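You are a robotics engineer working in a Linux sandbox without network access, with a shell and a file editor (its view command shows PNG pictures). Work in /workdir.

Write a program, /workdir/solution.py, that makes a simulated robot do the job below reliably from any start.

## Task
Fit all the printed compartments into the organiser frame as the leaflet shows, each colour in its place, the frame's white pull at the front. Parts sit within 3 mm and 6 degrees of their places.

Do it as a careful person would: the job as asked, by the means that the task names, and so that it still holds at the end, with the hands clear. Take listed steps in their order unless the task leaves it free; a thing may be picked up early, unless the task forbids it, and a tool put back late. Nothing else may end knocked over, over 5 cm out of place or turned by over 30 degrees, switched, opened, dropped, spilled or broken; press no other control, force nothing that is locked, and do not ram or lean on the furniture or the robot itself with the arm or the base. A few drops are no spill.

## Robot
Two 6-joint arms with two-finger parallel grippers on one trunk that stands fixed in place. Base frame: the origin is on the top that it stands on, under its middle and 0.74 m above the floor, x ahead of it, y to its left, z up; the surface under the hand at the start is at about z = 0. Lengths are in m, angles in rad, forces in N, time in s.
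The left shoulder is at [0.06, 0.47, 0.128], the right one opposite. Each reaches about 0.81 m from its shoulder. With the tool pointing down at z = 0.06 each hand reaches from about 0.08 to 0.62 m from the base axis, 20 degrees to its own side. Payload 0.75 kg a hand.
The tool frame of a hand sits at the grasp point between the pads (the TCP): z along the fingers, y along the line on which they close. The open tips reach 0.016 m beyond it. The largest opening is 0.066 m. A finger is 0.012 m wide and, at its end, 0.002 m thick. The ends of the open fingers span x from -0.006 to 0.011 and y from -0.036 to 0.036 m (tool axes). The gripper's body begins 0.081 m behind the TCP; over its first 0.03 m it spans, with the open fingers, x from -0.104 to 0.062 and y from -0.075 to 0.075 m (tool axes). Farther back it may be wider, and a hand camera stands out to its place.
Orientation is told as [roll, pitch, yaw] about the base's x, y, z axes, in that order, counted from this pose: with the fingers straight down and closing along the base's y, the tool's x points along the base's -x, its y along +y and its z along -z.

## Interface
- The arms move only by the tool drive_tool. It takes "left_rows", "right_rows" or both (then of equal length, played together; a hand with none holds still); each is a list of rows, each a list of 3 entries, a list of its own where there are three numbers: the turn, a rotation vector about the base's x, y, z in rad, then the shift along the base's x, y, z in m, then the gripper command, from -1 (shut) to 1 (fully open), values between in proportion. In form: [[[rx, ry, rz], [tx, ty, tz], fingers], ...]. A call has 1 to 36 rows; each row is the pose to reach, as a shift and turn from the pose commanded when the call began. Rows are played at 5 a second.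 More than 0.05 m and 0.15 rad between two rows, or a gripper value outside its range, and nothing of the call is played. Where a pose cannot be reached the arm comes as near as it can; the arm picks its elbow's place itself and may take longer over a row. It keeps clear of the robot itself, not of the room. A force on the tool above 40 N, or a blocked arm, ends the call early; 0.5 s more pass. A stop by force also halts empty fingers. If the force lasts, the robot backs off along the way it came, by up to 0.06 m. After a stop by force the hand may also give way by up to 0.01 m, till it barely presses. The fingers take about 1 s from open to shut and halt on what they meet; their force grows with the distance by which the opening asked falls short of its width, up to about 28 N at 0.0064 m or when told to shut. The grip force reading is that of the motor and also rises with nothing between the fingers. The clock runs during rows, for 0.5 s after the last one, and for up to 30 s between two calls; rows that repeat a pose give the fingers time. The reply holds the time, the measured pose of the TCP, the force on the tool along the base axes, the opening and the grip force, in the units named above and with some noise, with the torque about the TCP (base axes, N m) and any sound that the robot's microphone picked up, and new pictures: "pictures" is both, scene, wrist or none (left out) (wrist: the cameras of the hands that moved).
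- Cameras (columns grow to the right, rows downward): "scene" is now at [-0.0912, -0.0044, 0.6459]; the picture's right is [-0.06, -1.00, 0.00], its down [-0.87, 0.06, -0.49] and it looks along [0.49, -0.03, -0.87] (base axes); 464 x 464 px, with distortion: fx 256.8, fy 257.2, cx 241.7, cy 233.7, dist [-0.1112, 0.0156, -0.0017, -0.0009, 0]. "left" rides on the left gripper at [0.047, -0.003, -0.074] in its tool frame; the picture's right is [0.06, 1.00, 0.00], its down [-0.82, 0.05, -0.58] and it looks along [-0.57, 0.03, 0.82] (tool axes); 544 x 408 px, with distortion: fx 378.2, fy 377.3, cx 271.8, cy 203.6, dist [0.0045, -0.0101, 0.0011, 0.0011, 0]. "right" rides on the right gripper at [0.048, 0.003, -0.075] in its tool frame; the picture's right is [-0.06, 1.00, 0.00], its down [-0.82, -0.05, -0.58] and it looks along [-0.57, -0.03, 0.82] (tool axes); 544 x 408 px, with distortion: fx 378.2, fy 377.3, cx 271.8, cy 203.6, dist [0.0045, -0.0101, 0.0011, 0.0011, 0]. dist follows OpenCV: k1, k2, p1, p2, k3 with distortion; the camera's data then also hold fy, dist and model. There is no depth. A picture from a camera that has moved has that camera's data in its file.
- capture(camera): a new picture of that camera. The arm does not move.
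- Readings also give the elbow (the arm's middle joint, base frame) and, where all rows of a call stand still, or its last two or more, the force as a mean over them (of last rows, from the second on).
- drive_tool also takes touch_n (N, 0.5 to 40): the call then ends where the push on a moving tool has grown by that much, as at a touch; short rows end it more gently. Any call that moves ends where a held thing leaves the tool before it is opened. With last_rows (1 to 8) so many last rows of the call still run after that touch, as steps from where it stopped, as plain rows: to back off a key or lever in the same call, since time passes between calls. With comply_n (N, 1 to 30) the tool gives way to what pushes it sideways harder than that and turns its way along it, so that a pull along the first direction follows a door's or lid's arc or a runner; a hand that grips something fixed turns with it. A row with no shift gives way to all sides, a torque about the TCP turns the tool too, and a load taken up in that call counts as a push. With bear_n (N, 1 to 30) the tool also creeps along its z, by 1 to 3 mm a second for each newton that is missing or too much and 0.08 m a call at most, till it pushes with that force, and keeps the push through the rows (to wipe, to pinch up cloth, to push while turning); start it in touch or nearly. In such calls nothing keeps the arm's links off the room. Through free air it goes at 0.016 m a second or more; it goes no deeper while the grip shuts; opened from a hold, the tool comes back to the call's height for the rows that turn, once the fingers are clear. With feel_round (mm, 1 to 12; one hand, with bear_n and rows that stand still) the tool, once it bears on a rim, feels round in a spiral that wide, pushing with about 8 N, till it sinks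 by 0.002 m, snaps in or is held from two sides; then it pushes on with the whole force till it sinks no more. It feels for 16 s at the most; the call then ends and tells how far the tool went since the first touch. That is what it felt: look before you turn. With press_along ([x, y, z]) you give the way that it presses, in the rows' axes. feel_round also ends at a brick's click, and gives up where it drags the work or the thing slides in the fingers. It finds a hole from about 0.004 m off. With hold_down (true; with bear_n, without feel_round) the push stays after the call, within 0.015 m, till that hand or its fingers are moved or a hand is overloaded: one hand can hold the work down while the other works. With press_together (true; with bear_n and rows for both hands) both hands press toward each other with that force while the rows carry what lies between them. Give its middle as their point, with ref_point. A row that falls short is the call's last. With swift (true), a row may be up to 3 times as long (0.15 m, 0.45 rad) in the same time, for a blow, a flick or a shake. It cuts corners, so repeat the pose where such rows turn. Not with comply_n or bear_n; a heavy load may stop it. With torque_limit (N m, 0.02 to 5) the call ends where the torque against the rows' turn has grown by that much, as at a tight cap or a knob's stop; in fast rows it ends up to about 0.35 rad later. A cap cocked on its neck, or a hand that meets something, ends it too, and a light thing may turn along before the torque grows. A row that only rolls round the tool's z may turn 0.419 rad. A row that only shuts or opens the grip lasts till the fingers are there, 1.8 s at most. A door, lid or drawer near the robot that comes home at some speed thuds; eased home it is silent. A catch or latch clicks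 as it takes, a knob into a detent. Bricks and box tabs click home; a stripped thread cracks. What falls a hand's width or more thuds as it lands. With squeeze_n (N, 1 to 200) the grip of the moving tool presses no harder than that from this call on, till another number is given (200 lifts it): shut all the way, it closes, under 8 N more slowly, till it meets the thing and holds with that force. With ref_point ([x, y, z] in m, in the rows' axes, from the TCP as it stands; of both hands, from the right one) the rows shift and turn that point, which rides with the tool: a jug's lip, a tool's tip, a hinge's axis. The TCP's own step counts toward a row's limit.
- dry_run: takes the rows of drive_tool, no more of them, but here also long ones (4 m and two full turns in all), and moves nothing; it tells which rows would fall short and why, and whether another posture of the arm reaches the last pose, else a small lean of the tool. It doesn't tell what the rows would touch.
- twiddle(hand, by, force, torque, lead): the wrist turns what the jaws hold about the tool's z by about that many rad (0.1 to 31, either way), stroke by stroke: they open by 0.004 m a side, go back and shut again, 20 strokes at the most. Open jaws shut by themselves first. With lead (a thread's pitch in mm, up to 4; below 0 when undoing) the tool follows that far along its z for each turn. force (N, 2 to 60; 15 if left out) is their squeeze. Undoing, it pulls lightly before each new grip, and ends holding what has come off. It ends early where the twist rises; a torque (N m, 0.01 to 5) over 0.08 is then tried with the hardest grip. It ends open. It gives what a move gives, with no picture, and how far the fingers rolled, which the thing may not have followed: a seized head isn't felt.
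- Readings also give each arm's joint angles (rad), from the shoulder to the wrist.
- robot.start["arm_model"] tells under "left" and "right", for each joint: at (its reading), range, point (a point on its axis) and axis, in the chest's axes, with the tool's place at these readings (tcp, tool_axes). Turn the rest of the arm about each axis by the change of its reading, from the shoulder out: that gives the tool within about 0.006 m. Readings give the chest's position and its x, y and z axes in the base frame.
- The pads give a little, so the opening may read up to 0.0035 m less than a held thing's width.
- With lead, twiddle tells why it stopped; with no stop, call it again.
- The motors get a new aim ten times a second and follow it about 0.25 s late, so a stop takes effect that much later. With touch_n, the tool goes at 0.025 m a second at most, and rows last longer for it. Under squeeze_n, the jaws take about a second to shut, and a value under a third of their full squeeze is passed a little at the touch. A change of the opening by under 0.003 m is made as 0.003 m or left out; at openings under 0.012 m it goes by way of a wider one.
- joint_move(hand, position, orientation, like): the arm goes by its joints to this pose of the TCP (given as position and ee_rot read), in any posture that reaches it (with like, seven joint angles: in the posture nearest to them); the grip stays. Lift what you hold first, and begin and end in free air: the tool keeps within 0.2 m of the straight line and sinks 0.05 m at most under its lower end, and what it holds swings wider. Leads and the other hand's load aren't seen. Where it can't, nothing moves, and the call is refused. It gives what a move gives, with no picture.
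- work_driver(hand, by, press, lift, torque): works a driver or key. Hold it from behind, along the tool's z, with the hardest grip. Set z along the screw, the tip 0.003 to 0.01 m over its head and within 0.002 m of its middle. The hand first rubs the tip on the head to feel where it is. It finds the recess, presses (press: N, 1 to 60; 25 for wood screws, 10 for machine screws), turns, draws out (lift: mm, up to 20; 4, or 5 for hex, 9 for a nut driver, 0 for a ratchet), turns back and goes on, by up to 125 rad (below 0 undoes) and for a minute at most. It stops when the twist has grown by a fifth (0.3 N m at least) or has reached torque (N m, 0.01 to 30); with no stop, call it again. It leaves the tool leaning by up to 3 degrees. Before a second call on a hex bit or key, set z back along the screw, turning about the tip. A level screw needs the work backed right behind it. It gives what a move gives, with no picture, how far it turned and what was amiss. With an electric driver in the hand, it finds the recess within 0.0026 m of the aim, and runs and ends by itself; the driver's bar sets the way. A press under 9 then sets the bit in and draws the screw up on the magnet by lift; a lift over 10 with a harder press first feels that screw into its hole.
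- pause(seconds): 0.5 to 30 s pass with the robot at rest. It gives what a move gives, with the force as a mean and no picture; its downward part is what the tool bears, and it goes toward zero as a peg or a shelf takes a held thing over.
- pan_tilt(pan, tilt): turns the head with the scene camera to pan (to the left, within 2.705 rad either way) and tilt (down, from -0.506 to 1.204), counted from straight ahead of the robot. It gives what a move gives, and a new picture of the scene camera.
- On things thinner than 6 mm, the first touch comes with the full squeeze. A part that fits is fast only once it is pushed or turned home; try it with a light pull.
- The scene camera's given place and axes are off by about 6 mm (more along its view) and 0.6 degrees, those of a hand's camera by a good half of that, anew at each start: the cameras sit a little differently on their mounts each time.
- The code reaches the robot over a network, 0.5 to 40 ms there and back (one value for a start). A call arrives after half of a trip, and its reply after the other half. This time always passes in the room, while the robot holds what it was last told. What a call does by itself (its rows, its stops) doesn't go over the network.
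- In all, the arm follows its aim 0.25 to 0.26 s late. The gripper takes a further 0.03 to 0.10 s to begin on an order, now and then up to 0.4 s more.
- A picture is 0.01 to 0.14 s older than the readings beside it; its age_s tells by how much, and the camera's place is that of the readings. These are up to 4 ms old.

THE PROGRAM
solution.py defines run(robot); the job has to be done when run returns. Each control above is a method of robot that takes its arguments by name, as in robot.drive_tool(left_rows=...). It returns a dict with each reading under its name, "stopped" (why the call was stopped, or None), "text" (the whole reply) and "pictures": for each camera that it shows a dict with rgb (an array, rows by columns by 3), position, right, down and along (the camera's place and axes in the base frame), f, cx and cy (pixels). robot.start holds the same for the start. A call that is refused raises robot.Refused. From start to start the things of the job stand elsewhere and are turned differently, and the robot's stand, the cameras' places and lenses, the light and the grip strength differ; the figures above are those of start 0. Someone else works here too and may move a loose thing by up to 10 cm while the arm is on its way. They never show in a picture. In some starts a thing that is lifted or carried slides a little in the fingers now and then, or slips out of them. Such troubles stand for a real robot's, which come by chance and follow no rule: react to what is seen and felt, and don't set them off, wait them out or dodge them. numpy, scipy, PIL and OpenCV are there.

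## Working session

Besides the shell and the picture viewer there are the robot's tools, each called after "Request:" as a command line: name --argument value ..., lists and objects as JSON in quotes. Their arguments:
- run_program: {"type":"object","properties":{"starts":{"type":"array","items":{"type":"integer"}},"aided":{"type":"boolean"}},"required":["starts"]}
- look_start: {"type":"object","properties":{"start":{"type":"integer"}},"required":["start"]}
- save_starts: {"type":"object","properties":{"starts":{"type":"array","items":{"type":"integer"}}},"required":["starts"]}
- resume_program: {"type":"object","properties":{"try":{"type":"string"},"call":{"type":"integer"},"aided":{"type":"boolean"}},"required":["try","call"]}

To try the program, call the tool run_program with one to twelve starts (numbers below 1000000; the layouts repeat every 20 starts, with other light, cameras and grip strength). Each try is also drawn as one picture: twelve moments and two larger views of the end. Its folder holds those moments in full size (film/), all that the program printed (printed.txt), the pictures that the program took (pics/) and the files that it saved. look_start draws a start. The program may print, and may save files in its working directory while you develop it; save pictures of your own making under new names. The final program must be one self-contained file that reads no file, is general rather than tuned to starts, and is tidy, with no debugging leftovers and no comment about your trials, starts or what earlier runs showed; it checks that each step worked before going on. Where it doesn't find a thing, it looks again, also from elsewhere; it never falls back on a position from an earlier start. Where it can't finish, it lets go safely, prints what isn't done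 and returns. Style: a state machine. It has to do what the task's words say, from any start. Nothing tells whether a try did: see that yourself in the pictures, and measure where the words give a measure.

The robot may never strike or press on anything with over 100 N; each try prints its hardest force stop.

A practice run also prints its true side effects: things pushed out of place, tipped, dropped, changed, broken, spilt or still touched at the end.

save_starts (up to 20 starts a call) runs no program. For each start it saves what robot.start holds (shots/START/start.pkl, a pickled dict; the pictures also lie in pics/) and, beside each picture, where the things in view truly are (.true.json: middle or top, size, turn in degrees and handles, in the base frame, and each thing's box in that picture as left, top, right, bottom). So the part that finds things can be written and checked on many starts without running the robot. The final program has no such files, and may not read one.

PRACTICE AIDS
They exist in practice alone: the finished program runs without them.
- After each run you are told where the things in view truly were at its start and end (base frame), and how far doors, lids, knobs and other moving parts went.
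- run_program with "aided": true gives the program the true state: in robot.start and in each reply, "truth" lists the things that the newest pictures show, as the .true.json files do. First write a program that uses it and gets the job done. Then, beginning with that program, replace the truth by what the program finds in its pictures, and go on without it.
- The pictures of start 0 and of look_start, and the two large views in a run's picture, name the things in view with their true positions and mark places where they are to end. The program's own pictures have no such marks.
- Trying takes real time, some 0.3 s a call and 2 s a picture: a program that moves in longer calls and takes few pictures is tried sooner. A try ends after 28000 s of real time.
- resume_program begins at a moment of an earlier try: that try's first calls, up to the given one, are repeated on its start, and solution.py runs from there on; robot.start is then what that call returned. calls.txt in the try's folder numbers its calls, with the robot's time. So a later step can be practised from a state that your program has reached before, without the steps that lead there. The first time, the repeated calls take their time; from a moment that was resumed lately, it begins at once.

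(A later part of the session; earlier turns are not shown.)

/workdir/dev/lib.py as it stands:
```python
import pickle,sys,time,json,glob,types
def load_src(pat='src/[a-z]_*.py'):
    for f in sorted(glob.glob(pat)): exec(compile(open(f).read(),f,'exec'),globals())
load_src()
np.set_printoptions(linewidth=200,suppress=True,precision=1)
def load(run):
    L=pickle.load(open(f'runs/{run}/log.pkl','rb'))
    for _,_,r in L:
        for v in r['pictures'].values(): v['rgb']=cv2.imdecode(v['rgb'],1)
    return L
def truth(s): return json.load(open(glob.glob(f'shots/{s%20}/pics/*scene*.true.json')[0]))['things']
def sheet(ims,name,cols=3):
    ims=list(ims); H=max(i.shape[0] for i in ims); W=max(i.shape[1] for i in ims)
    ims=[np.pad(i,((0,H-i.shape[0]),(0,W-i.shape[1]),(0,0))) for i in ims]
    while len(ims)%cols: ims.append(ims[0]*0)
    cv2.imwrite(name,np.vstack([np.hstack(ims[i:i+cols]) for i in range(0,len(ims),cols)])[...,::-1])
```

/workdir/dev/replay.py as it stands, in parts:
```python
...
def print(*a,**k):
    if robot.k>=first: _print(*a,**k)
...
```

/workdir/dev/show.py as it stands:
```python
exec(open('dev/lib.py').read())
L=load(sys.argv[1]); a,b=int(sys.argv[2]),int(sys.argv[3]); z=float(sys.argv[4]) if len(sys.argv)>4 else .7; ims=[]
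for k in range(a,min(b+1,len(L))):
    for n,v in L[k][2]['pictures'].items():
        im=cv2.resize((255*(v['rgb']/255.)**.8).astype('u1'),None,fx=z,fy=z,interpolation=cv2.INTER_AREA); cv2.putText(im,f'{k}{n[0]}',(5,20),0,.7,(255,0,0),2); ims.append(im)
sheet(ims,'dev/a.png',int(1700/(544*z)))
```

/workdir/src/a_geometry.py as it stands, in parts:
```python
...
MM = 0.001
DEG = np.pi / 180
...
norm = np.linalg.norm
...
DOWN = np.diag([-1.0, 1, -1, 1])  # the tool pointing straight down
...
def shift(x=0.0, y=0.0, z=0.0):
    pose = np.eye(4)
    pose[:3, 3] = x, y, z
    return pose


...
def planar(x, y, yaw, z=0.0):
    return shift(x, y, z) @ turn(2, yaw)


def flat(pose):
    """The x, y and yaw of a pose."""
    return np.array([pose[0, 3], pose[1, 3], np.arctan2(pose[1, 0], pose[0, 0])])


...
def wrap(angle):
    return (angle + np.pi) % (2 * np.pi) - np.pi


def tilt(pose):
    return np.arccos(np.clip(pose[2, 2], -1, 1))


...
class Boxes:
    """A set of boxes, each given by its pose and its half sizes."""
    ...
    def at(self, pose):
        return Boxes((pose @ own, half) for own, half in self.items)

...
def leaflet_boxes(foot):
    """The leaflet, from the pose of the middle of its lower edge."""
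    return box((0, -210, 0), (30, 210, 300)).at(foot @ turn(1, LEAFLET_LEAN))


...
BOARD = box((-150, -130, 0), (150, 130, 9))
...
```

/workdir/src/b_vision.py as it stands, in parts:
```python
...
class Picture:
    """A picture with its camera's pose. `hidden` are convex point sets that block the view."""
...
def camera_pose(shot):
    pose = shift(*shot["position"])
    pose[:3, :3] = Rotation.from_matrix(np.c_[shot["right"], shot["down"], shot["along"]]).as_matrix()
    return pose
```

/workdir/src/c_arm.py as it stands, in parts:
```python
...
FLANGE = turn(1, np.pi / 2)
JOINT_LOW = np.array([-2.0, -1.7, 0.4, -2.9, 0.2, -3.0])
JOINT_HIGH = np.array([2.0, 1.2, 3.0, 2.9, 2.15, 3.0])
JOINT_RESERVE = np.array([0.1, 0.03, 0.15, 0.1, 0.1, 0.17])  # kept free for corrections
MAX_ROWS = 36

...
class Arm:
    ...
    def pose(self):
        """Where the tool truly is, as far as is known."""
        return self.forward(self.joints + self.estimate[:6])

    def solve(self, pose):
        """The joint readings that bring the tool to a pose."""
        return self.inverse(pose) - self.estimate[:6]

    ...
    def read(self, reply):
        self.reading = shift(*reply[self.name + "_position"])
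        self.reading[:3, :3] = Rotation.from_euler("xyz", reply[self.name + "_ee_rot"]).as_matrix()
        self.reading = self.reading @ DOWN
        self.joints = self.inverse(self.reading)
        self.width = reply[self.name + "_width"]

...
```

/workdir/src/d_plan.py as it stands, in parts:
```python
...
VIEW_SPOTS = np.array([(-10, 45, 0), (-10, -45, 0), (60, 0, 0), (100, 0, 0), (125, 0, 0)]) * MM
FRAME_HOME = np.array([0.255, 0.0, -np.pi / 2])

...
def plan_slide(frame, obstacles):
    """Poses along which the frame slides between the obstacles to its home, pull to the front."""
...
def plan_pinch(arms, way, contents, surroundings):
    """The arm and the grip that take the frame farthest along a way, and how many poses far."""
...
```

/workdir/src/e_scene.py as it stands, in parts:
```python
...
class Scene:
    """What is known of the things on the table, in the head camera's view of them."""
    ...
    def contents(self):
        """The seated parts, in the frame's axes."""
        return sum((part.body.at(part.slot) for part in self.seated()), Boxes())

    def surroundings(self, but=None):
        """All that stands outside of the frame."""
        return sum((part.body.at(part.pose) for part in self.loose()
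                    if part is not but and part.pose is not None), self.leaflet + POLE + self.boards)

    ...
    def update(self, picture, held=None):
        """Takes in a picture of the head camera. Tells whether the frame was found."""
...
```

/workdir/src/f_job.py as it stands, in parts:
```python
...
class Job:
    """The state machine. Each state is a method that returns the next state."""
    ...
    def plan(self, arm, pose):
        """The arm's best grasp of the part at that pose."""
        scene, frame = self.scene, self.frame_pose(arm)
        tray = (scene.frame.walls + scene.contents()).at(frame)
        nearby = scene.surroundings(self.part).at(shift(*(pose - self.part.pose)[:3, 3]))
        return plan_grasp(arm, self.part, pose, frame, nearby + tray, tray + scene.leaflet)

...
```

```bash
cd /workdir && python - <<'EOF'
exec(open('dev/lib.py').read())
np.set_printoptions(precision=3)
for r in sorted(glob.glob('runs/0[01][0-9]_start*/log.pkl')):
    L=pickle.load(open(r,'rb'))
    if not isinstance(L,list) or len(L[0])!=3 or not isinstance(L[0][2],dict): continue
    for k,(n,kw,rep) in enumerate(L):
        if 'left the tool' in rep.get('text',''):
            s='left' if 'left_rows' in kw else 'right'
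            print(r,k,len(kw[s+'_rows']),L[k-1][2][s+'_position'],rep[s+'_position'],L[k-1][2]['time'],rep['time'],rep['stopped'],[x for x in rep['text'].split('\n') if 'sound' in x or 'thud' in x])
            print(np.array([x[1] for x in kw[s+'_rows']]))
EOF
python dev/show.py 011_start1 19 27 0.6; python dev/replay.py 013_start11 175 "" 140 2>&1 | cut -c1-130 | head -70
```

```text
[140] insert r at [202.  94.  82.] err [ 1.3 -0.2  0.5 -2.1  1.5 10.2] w42.8
   [141] fit fit_part n132 sup 0.73 cnt 46 [ 0.3  2.6  0.   0.2 -0.  -0.2] spread 0.52 0.14
   [141] fit fit_frame n4112 sup 0.73 cnt 108 [ 0.6  0.2  0.2 -0.1 -0.3 -0.7] spread 0.25 0.44
[142] insert r at [203.  93.  88.] err [-0.3  0.3  0.2  0.6  0.6 -1.9] w42.8
[143] ease r at [206.  90.  90.] err [ 0.1  0.2  0.3  0.5 -0.4 -0.2] w42.8
   [143] fit fit_part n132 sup 0.80 cnt 50 [-0.  0.  0. -0.  0. -0.] spread 0.49 0.13
   [143] fit fit_frame n4112 sup 0.69 cnt 101 [-0.5 -0.1 -0.1  0.2  0.4  0. ] spread 0.40 0.47
[144] insert r at [203.  94.  82.] err [ 0.9 -0.5  0.  -2.1  2.5 11.3] w42.8
   [145] fit fit_part n132 sup 0.81 cnt 50 [ 0.1  2.5 -0.1  0.2 -0.  -0.2] spread 0.49 0.13
   [145] fit fit_frame n4112 sup 0.67 cnt 91 [ 0.1  0.2  0.2  0.3 -0.2  0.7] spread 0.35 0.54
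[146] insert r at [203.  92.  90.] err [-0.1 -0.4 -0.  -0.7 -1.3 -1. ] w42.8
[147] ease r at [208.  92.  92.] err [-0.  -0.1 -0.2  0.8  0.6  1.6] w42.8
   [147] fit fit_part n132 sup 0.84 cnt 52 [ 0.1  0.  -0.  -0.  -0.   0. ] spread 0.48 0.13
   [147] fit fit_frame n4112 sup 0.72 cnt 111 [-0.4 -0.1 -0.2 -0.7  0.5 -0. ] spread 0.31 0.30
[148] ease r at [206.  89.  89.] err [-0.4 -0.3  0.2 -0.1 -2.1 -1.8] w42.8
   [148] fit fit_part n132 sup 0.83 cnt 51 [ 0. -0.  0. -0. -0.  0.] spread 0.49 0.13
   [148] fit fit_frame n4112 sup 0.71 cnt 102 [-0.1 -0.2 -0.   0.   0.2 -0.1] spread 0.45 0.72
[149] ease r at [205.  93.  91.] err [ 0.   0.1 -0.  -1.1  1.1  0.7] w42.8
   [149] fit fit_part n132 sup 0.82 cnt 51 [ 0.  0. -0.  0.  0. -0.] spread 0.48 0.13
   [149] fit fit_frame n4112 sup 0.70 cnt 104 [-0.2  0.1 -0.  -0.3 -0.5  0.7] spread 0.37 0.44
[150] insert r at [204.  94.  82.] err [ 1.3  0.  -0.1 -2.   2.3 10.2] w42.8
   [151] fit fit_part n132 sup 0.82 cnt 49 [ 0.2  2.   0.   0.1 -0.  -0.1] spread 0.72 0.14
   [151] fit fit_frame n4112 sup 0.75 cnt 99 [-0.7 -0.4 -0.  -0.2  0.8 -0.5] spread 0.30 0.37
[152] insert r at [203.  94.  92.] err [ 0.1  0.2  0.1 -1.2  0.6  1.8] w42.8
[153] ease r at [206.  91.  91.] err [ 0.1  0.  -0.1  1.   0.   0.7] w42.8
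   [153] fit fit_part n132 sup 0.82 cnt 49 [ 0.  0. -0.  0.  0. -0.] spread 0.72 0.14
   [153] fit fit_frame n4112 sup 0.82 cnt 127 [-0.2  0.1  0.  -0.7 -0.4  0.3] spread 0.38 0.36
[154] ease r at [204.  88.  87.] err [-0.3  0.2 -0.  -0.3 -2.  -4. ] w42.8
   [154] fit fit_part n132 sup 0.82 cnt 49 [ 0. -0.  0. -0. -0.  0.] spread 0.72 0.14
   [154] fit fit_frame n4112 sup 0.78 cnt 96 [ 0.   0.3 -0.3  0.  -0.2  1.4] spread 0.30 0.59
[155] ease r at [203.  93.  95.] err [ 0.3 -0.  -0.4 -0.6  3.1  3.1] w42.8
   [155] fit fit_part n132 sup 0.82 cnt 49 [-0.  0. -0.  0.  0. -0.] spread 0.72 0.14
   [155] fit fit_frame n4112 sup 0.78 cnt 114 [-0.9  0.1 -0.2 -1.1 -0.   1.3] spread 0.29 0.28
[156] insert r at [203.  92.  82.] err [ 0.9 -0.3  0.5  0.3  1.6  7.9] w42.8
   [157] fit fit_part n132 sup 0.82 cnt 49 [ 0.  -0.   0.  -0.  -0.   0.1] spread 0.72 0.14
   [157] fit fit_frame n4112 sup 0.66 cnt 82 [-0.2  0.1  0.1 -0.9 -0.4  1.6] spread 0.20 0.45
[158] insert r at [204.  93.  96.] err [ 0.  -0.   0.3  0.6 -0.5  0.9] w42.8
[159] ease r at [203.  87.  91.] err [ 0.  -0.1  0.6  1.  -2.4 -4.1] w42.8
   [159] fit fit_part n132 sup 0.86 cnt 51 [ 0.  0. -0.  0.  0. -0.] spread 0.70 0.14
   [159] fit fit_frame n4112 sup 0.77 cnt 97 [-0.5 -0.5  0.1  0.2  0.4 -0.8] spread 0.32 0.58
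[160] ease r at [202.  91.  98.] err [ 0.  -0.2 -0.2 -0.4  1.1  4.1] w42.8
   [160] fit fit_part n132 sup 0.82 cnt 49 [-0.  0.  0.  0.  0. -0.] spread 0.72 0.14
   [160] fit fit_frame n4112 sup 0.79 cnt 127 [ 0.1 -0.1 -0.1  0.2  0.3 -0.2] spread 0.32 0.31
[161] insert r at [201.  93.  82.] err [ 1.   0.1  0.  -0.8  3.6  6.7] w42.8
   [162] fit fit_part n132 sup 0.82 cnt 49 [ 0.  -0.   0.  -0.1 -0.   0.1] spread 0.72 0.14
   [162] fit fit_frame n4112 sup 0.72 cnt 90 [ 0.3  0.5 -0.3 -0.6 -0.2  1.3] spread 0.24 0.52
[163] insert r at [202.  95.  96.] err [ 0.1 -0.  -0.3  0.5  0.7  0.6] w42.8
[164] ease r at [199.  92.  94.] err [ 0.1  0.1 -0.1 -1.   1.2 -0.9] w42.8
   [164] fit fit_part n132 sup 0.90 cnt 54 [-0.   0.1 -0.   0.   0.  -0. ] spread 0.69 0.12
   [164] fit fit_frame n4112 sup 0.74 cnt 112 [-0.2 -0.5  0.3  0.5  0.4 -1.3] spread 0.30 0.31
[165] insert r at [201.  94.  81.] err [ 1.1 -0.2 -0.3  0.8  2.5  6.5] w42.8
   [166] fit fit_part n132 sup 0.82 cnt 49 [ 0.  -0.   0.  -0.1 -0.   0.1] spread 0.72 0.14
   [166] fit fit_frame n4112 sup 0.77 cnt 97 [ 0.6 -0.3  0.4  0.7 -0.  -1.9] spread 0.24 0.48
[167] insert r at [202.  94.  94.] err [ 0.  -0.1  0.2  0.8 -0.6  1.9] w42.8
[168] ease r at [203.  89.  94.] err [ 0.   0.  -0.2  2.2  0.1  1.8] w42.8
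   [168] fit fit_part n132 sup 0.81 cnt 48 [-0.   0.1 -0.   0.1  0.  -0.1] spread 0.72 0.14
   [168] fit fit_frame n4112 sup 0.74 cnt 112 [ 0.2  0.2 -0.1  0.2  0.1  0.3] spread 0.53 0.72
[169] ease r at [200.  89.  92.] err [-0.   0.2  0.  -0.9 -0.1 -0.3] w42.8
   [169] fit fit_part n132 sup 0.80 cnt 48 [ 0. -0.  0.  0. -0.  0.] spread 0.73 0.14
   [169] fit fit_frame n4112 sup 0.73 cnt 104 [ 0.   0.1  0.1 -0.1 -0.1  0. ] spread 0.35 0.57
[170] insert r at [200.  92.  82.] err [ 1.3 -0.  -0.1 -0.9  3.1  8.6] w42.8
   [171] fit fit_part n132 sup 0.81 cnt 48 [-0.  -0.   0.  -0.1 -0.   0.1] spread 0.74 0.14
   [171] fit fit_frame n4112 sup 0.83 cnt 100 [-0.1 -0.2 -0.  -0.   0.2 -0.4] spread 0.25 0.55
[172] insert r at [197.  93.  93.] err [-0.1  0.   0.4 -2.6 -0.3  1. ] w42.8
173 insert: the yellow part catches on a rim
[173] park r at [ 269. -458.  213.] err [-0.3 -1.4  0.2 -1.4  2.2 12.7] w42.8
   [175] fit update n4112 sup 0.43 cnt 614 [-0.  -0.   1.7 -0.1 -1.9 -0. ] spread 0.10 0.67
end
[array([ 0.1, -0.2, -0.1, -3.3,  0.1,  3.9]), array([ 0.1,  0.4, -0.1, -2. , -0.5,  4.9])] [array([-3.3,  0.4], dtype=float32), arTraceback (most recent call last):
  File "<stdin>", line 5, in <module>
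KeyError: 2
```

View /workdir/dev/a.png

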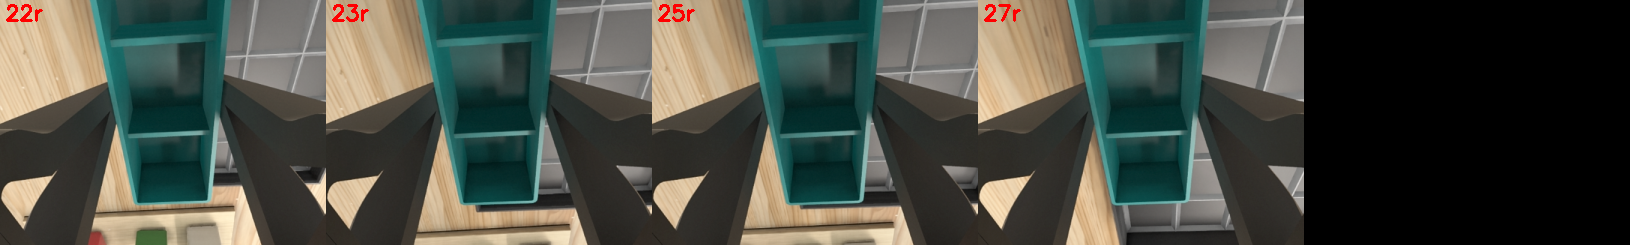

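```bash
cd /workdir && python - <<'EOF'
exec(open('dev/lib.py').read())
np.set_printoptions(precision=3)
L=load('011_start1')
for k,(n,kw,rep) in enumerate(L):
    if 'left the tool' in rep.get('text',''):
        s='left' if 'left_rows' in kw else 'right'
        print(k,len(kw[s+'_rows']),L[k-1][2][s+'_position'],rep[s+'_position'],L[k-1][2]['time'],rep['time'],rep['stopped'],[x for x in rep['text'].split('\n') if 'sound' in x or 'thud' in x])
        print(np.array([x[1] for x in kw[s+'_rows']])[:8])
EOF
python dev/replay.py 013_start11 175 144,145,151,153,157 1000 2>&1 | tail -1;  python dev/replay.py 013_start11 140 "" 132 2>&1 | cut -c1-130 | head -30;  python dev/replay.py 013_start11 200 "" 175 2>&1 | cut -c1-130 | head -24; python dev/replay.py 013_start11 175 145,151,153,157 1000 2>&1 | tail -1
```

```text
36 19 [0.4753, 0.4494, 0.049] [0.464, 0.4265, 0.12] 82.6 84.3 stopped in row 6 (left hand): the held thing left the tool; the commanded pose is now the measured one []
[[ 0.005  0.001  0.038]
 [ 0.004  0.001  0.061]
 [ 0.003  0.002  0.084]
 [-0.009 -0.025  0.08 ]
 [-0.018 -0.049  0.08 ]
 [-0.028 -0.073  0.08 ]
 [-0.038 -0.098  0.079]
 [-0.048 -0.122  0.079]]
[array([ 0.1, -0.2, -0.1, -3.3,  0.1,  3.9]), array([ 0.1,  0.4, -0.1, -2. , -0.5,  4.9])] [array([-3.3,  0.4], dtype=float32), array([-0.2,  1.7], dtype=float32)]
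[133] travel r at [204.  93. 115.] err [-0.5  0.6  0.4  2.6  1.  -6.6] w42.8
   [133] fit fit_part n132 sup 0.82 cnt 51 [-0.1 -0.  -0.1  0.1 -0.  -0.4] spread 0.51 0.13
   [133] fit fit_frame n4112 sup 0.75 cnt 126 [-0.2 -0.6 -0.2  0.3  1.3 -0.9] spread 0.42 0.45
[134] ease r at [203.  92.  88.] err [-0.  -0.3 -0.3  1.2 -1.4 -3.8] w42.8
   [134] fit fit_part n132 sup 0.75 cnt 46 [ 0.2  0.  -0.1  0.  -0.  -0. ] spread 0.54 0.14
   [134] fit fit_frame n4112 sup 0.77 cnt 132 [ 0.6  0.3  0.1  0.2 -0.3  0.2] spread 0.29 0.52
[135] ease r at [200.  93.  93.] err [ 0.1  0.3  0.1 -2.  -0.1  0.5] w42.8
   [135] fit fit_part n132 sup 0.82 cnt 51 [-0.3  0.   0.   0.   0.   0. ] spread 0.51 0.13
   [135] fit fit_frame n4112 sup 0.78 cnt 109 [ 0.1 -0.1  0.1  0.4  0.1 -0.7] spread 0.31 0.41
[136] insert r at [203.  95.  83.] err [ 0.6 -0.4  0.   0.3  1.4 10.1] w42.8
   [137] fit fit_part n132 sup 0.79 cnt 49 [-0.1  0.2 -0.   0.   0.  -0.1] spread 0.56 0.14
   [137] fit fit_frame n4112 sup 0.86 cnt 133 [ 1.   0.7  0.3  1.1 -0.5 -0.2] spread 0.24 0.39
[138] insert r at [204.  95.  94.] err [ 0.2 -0.3  0.2 -0.3  0.5  2.7] w42.8
[139] ease r at [204.  92.  93.] err [ 0.1 -0.1 -0.3 -0.3  0.1  1.1] w42.8
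   [139] fit fit_part n132 sup 0.83 cnt 51 [-0.   0.   0.  -0.  -0.   0.1] spread 0.50 0.13
   [139] fit fit_frame n4112 sup 0.76 cnt 112 [-0.  -0.3 -0.1 -0.3  0.5 -0.5] spread 0.39 0.48
[140] insert r at [202.  94.  82.] err [ 1.3 -0.2  0.5 -2.1  1.5 10.2] w42.8
end
[array([ 0.1, -0.2, -0.1, -3.3,  0.1,  3.9]), array([-0. ,  0.3, -0.1, -2.1, -0.1,  5. ])] [array([-3.3,  0.4], dtype=float32), ar
   [175] fit update n4112 sup 0.43 cnt 614 [-0.  -0.   1.7 -0.1 -1.9 -0. ] spread 0.10 0.67
[176] travel r at [199.  91. 109.] err [ -1.4   0.3   0.2  -2.   -3.5 -11.1] w42.8
   [176] fit fit_part n132 sup 0.81 cnt 48 [-0.   0.1  0.   0.1  0.  -0.2] spread 0.72 0.14
   [176] fit fit_frame n4112 sup 0.81 cnt 131 [-0.6  0.3 -0.3 -0.3  0.1  1.9] spread 0.36 0.37
[177] ease r at [204.  94.  90.] err [ 0.   0.  -0.1  2.4 -0.3 -3.3] w42.8
   [177] fit fit_part n132 sup 0.82 cnt 49 [ 0. -0.  0. -0. -0.  0.] spread 0.72 0.14
   [177] fit fit_frame n4112 sup 0.78 cnt 112 [ 0.2  0.   0.1 -0.2 -0.3 -0.2] spread 0.33 0.30
[178] ease r at [202.  95.  97.] err [ 0.2 -0.1 -0.3  1.5  1.7  3.8] w42.8
   [178] fit fit_part n132 sup 0.82 cnt 49 [-0.  0. -0.  0.  0. -0.] spread 0.73 0.14
   [178] fit fit_frame n4112 sup 0.81 cnt 113 [-0.1  0.  -0.1 -0.   0.2  0.4] spread 0.32 0.30
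[179] ease r at [200.  91.  87.] err [-0.7  0.3  0.1 -1.  -2.9 -7. ] w42.8
   [179] fit fit_part n132 sup 0.86 cnt 52 [ 0.  -0.   0.  -0.  -0.   0.1] spread 0.69 0.13
   [179] fit fit_frame n4112 sup 0.78 cnt 91 [-0.1 -0.3  0.1  0.   0.2 -0.9] spread 0.38 0.74
[180] insert r at [202.  96.  77.] err [ 0.4 -0.3  0.2  0.9  1.7  3.5] w42.8
[181] lower r at [202.  95.  73.] err [ 0.5 -0.3  0.2  0.8  1.7  6.4] w42.8
   [181] fit fit_part n132 sup 0.76 cnt 37 [ 0.  -0.   0.1 -0.   0.   0. ] spread 3.45 5.30
   [181] fit fit_frame n4112 sup 0.76 cnt 110 [ 1.   0.9  0.5  0.4 -0.6  0.6] spread 0.14 0.21
[182] lower r at [202.  95.  78.] err [ 0.5 -0.3  0.2  1.2  3.5  4.1] w42.8
[183] lower r at [201.  94.  71.] err [ 0.7 -0.2  0.2  0.5  2.1  3.3] w42.8
   [183] fit fit_part n132 sup 0.81 cnt 41 [-0.2 -1.4 -0.1 -1.5 -0.6  2.1] spread 0.84 0.37
   [183] fit fit_frame n4112 sup 0.76 cnt 104 [ 0.1 -0.1  0.2 -0.2 -0.2  0.1] spread 0.12 0.17
[184] lower r at [199.  89.  82.] err [ 0.5 -0.5  0.1 -0.9  2.1  5.5] w42.8
[185] lower r at [198.  89.  74.] err [ 0.8 -0.4  0.2 -1.4  2.1  4.5] w42.8
   [185] fit fit_part n132 sup 0.77 cnt 39 [ 0.  -0.3  0.  -0.3 -0.1  0.5] spread 0.84 0.38
[array([ 0.1, -0.2, -0.1, -3.3,  0.1,  3.9]), array([ 0.1,  0.4, -0.1, -2. , -0.5,  4.9])] [array([-3.3,  0.4], dtype=float32), array([-0.2,  1.7], dtype=float32)]
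```

View /workdir/dev/a.png

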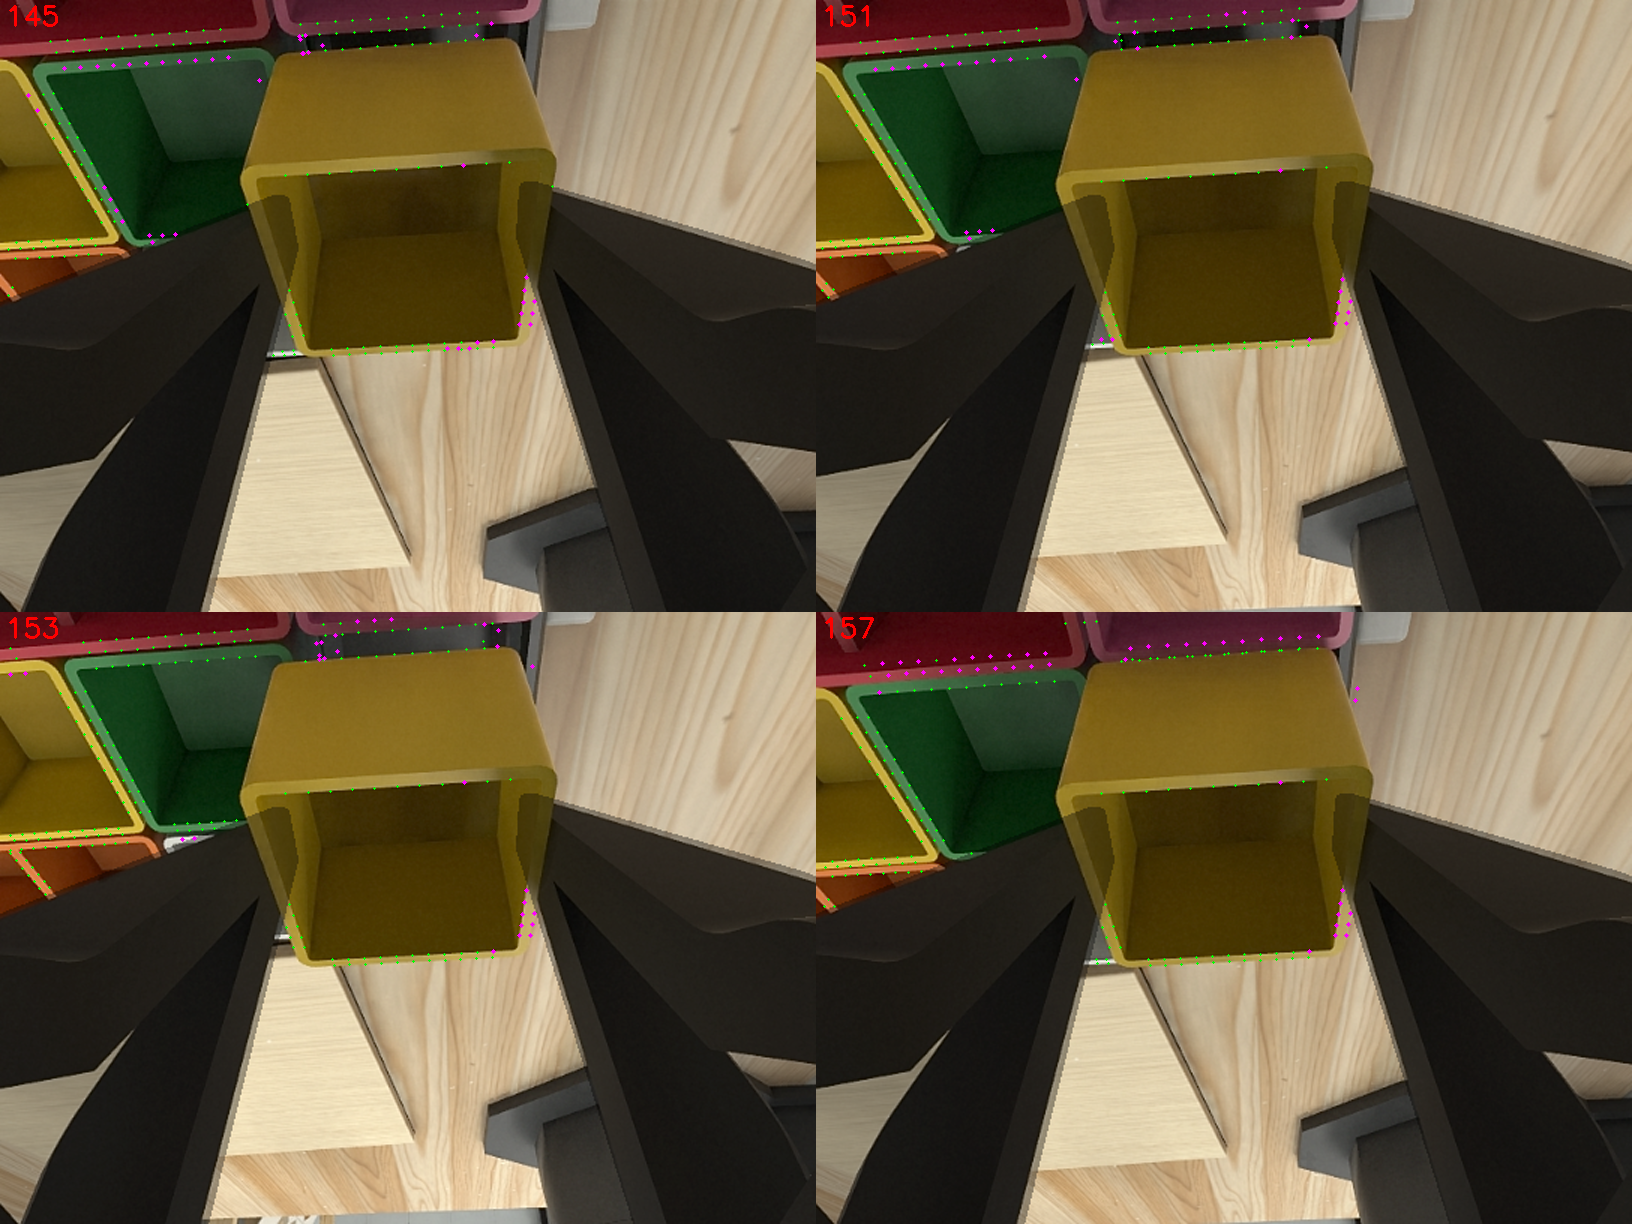

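```bash
cd /workdir && python - <<'EOF'
exec(open('dev/lib.py').read())
ims=[]
for s in (12,15,10,13,14,6):
    L=load(f'013_start{s}'); sh=[r['pictures']['scene'] for n,k,r in L if n=='pan_tilt'][0]
    ims.append(cv2.resize(sh['rgb'],None,fx=1.15,fy=1.15))
sheet(ims,'dev/a.png',3)
EOF
```

```text
(no output)
```

View /workdir/dev/a.png

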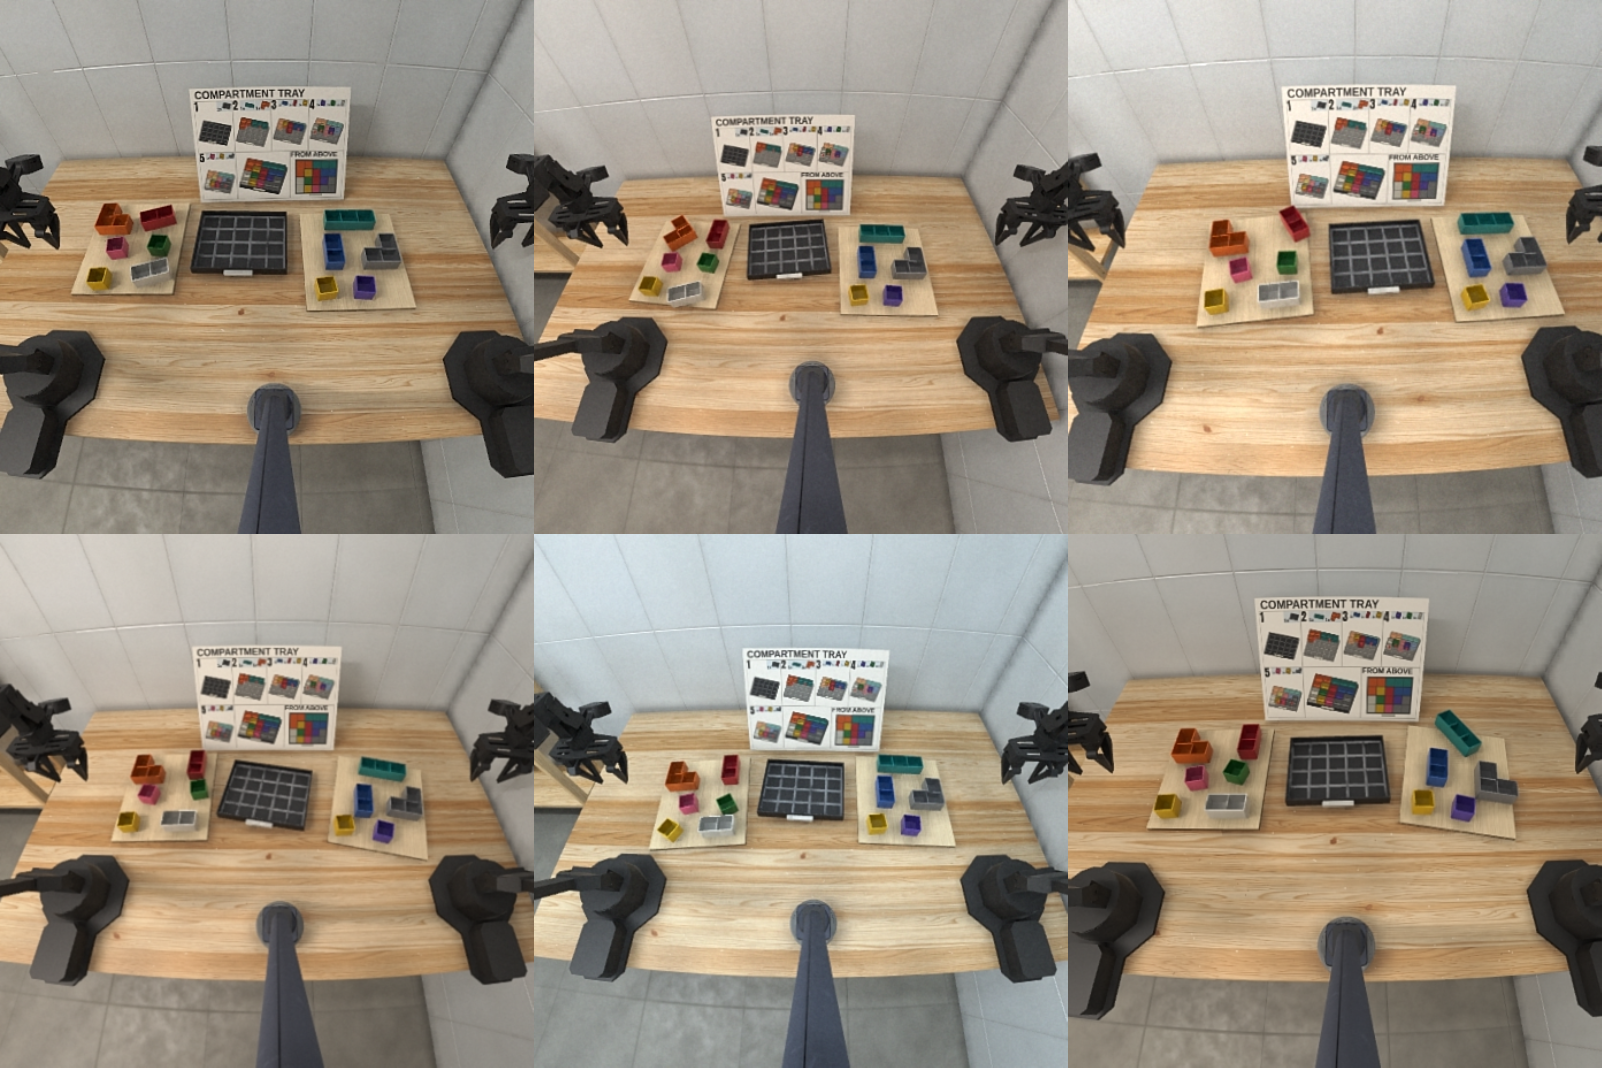

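```bash
cd /workdir && cp -r src dev/src_013 && python - <<'EOF'
import re
p='src/c_arm.py'; s=open(p).read()
s=s.replace('''JOINT_LOW = np.array([-2.0, -1.7, 0.4, -2.9, 0.2, -3.0])
JOINT_HIGH = np.array([2.0, 1.2, 3.0, 2.9, 2.15, 3.0])
JOINT_RESERVE = np.array([0.1, 0.03, 0.15, 0.1, 0.1, 0.17])  # kept free for corrections
''','''JOINT_LOW = np.array([-1.33, -1.7, 0.4, -2.9, 0.2, -3.0])  # the first counts away from the trunk
JOINT_HIGH = np.array([1.33, 1.2, 3.0, 2.9, 2.15, 3.0])
JOINT_RESERVE = np.array([0.025, 0.03, 0.15, 0.1, 0.1, 0.17])  # kept free for corrections
'''.replace("  # the first counts away from the trunk",""))
open(p,'w').write(s)
p='src/d_plan.py'; s=open(p).read()
s=s.replace("FRAME_HOME = np.array([0.255, 0.0, -np.pi / 2])","FRAME_HOME = np.array([0.28, -0.01, -np.pi / 2])")
open(p,'w').write(s)
EOF
cat >> dev/lib.py <<'EOF'
TRUE_ORDER=[1,0,9,3,2,7,6,5,10,4,8]  # index in truth list of parts -> filled below
def true_scene(s):
    th=truth(s); sc=Scene(); f=th[0]
    sc.frame.pose=planar(*f['centre'][:2],f['yaw']*DEG+np.pi/2-np.pi/2)@shift(0,.006)
    sc.boards=sum((BOARD.at(planar(*b['centre'][:2],(b['yaw']+90)*DEG)) for b in th if 'board' in b['name']),Boxes())
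    l=([x for x in th if x['name']=='leaflet']+[dict(centre=[f['centre'][0]+.25,f['centre'][1]])])[0]; sc.leaflet=leaflet_boxes(shift(l['centre'][0]-.097,l['centre'][1]))
    return sc,th
EOF
python - <<'EOF'
exec(open('dev/lib.py').read())
for s in (0,1,3):
    sh=load(f'008_start{s}')[-1][2]['pictures']['scene']; sc=Scene(); sc.update(Picture(sh,camera_pose(sh))); th=truth(s)
    print(len(th),[ (i:=int(np.argmin([norm(np.array(t['centre'][:2])-p.pose[:2,3]) for t in th])), round(wrap(flat(p.pose)[2]-th[i]['yaw']*DEG)/DEG)) for p in sc.parts])
print([(len(truth(s)),round(truth(s)[0]['centre'][0]*1000),round(truth(s)[0]['centre'][1]*1000)) for s in range(20)])
EOF
```

```text
15 [(2, 4), (1, 4), (5, -2), (4, 173), (10, 9), (8, 75), (7, 104), (6, 1), (11, 93), (3, 91), (8, -28)]
15 [(2, 4), (1, 1), (5, -6), (4, 7), (10, 91), (8, 14), (7, -161), (6, 0), (11, 96), (3, 84), (8, -159)]
15 [(2, 3), (1, 3), (5, 175), (4, 0), (10, -92), (8, 81), (7, 100), (6, 0), (11, 93), (3, -93), (8, -36)]
[(15, 376, -45), (15, 367, 76), (15, 419, 67), (15, 372, -54), (15, 345, 41), (15, 405, -15), (15, 398, 20), (15, 387, -65), (15, 383, 32), (15, 360, -8), (14, 355, -81), (15, 373, 63), (15, 411, 87), (15, 347, 36), (15, 366, 31), (15, 381, 71), (15, 411, -21), (15, 315, 76), (15, 371, 0), (15, 312, -9)]
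```

```bash
cd /workdir && python - <<'EOF'
s=open('dev/lib.py').read(); s=s[:s.index('TRUE_ORDER')]
s+='''TRUE_ORDER=[2,1,5,4,10,8,7,6,11,3,9]
def true_scene(s):
    th=truth(s); sc=Scene(); f=th[0]
    sc.frame.pose=planar(*f['centre'][:2],f['yaw']*DEG)@shift(0,.006)
    sc.boards=sum((BOARD.at(planar(*b['centre'][:2],(b['yaw']+90)*DEG)) for b in th if 'board' in b['name']),Boxes())
    l=([x for x in th if x['name']=='leaflet']+[dict(centre=[f['centre'][0]+.25,f['centre'][1]])])[0]; sc.leaflet=leaflet_boxes(shift(l['centre'][0]-.097,l['centre'][1]))
    for p,i in zip(sc.parts,TRUE_ORDER):
        p.pose=planar(*th[i]['centre'][:2],th[i]['yaw']*DEG,.009)@shift(*-(p.cells.min(0)+p.cells.max(0))/2)
    return sc
'''
open('dev/lib.py','w').write(s)
EOF
cat > dev/t12.py <<'EOF'
exec(open('dev/lib.py').read())
if len(sys.argv)>1: FRAME_HOME[:2]=float(sys.argv[1]),float(sys.argv[2])
for s in range(20):
    d=pickle.load(open(f'shots/{s}/start.pkl','rb')); robot=types.SimpleNamespace(start=d); job=Job(robot)
    sc=job.scene=true_scene(s)
    way=plan_slide(sc.frame,sc.surroundings())
    arm,grip,count=plan_pinch(job.arms,way,sc.contents()+sc.frame.pull,sc.surroundings())
    print(s,len(way),count,arm and arm.name[0],flat(way[-1])[:2]/MM,end=' ')
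    sc.frame.pose=way[-1]
    for p in sc.parts:
        job.part=p; g=[g for a in job.arms if (g:=job.plan(a,p.pose))]
        g=min(g,key=lambda g:g.cost) if g else None
        if g:
            j=g.arm.solve(sc.frame.pose@p.slot@g.symmetry@g.grip)
            if j[2]<.95 or abs(j[0])>1.27 or tilt(g.grip@DOWN)>.1: print('%s:%s%.0f/%.0f b%.2f s%.2f'%(p.colour[:3],g.arm.name[0],g.cost,tilt(g.grip@DOWN)/DEG,j[2],abs(j[0])),end=' | ')
        else: print(p.colour,'NONE',end=' | ')
        p.seated=True
    print()
EOF
python dev/t12.py
```

```text
0 21 21 r [280. -35.] pin:l0/0 b1.12 s1.27 | 
1 19 19 l [285.  35.] yel:r3/8 b0.99 s1.28 | 
2 37 37 l [280.  20.] yel:r2/0 b0.89 s1.29 | 
3 24 24 r [280. -25.] 
4 16 16 l [280.  10.] yel:r2/0 b0.97 s1.28 | 
5 26 26 r [280. -10.] yel:r2/0 b1.12 s1.27 | 
6 26 26 l [280.  10.] yel:r2/0 b0.97 s1.28 | 
7 26 26 r [280. -40.] red:l2/0 b0.94 s1.18 | pin:l0/0 b1.09 s1.28 | 
8 23 23 l [280.  20.] yel:r2/0 b0.89 s1.29 | 
9 18 18 r [280. -10.] yel:r2/0 b1.12 s1.27 | 
10 17 17 r [285. -60.] ora:l3/0 b0.84 s1.02 | red:l3/8 b0.83 s1.23 | pin:l0/0 b0.92 s1.28 | 
11 22 22 l [280.  45.] tea:r1/0 b0.93 s1.02 | yel:r3/8 b0.92 s1.29 | 
12 28 28 l [285.  55.] tea:r1/0 b0.82 s1.03 | yel:r3/8 b0.81 s1.29 | 
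13 16 16 l [280.   5.] yel:r2/0 b1.01 s1.28 | 
14 19 19 l [280.  10.] yel:r2/0 b0.97 s1.28 | 
15 21 21 l [285.  55.] tea:r1/0 b0.82 s1.03 | yel:r3/8 b0.81 s1.29 | 
16 28 28 r [280. -10.] yel:r2/0 b1.12 s1.27 | 
17 13 13 l [285.  55.] tea:r1/0 b0.82 s1.03 | yel:r3/8 b0.81 s1.29 | 
18 40 40 r [280. -10.] yel:r2/0 b1.12 s1.27 | 
19 10 10 r [280. -10.] yel:r2/0 b1.12 s1.27 | 
```

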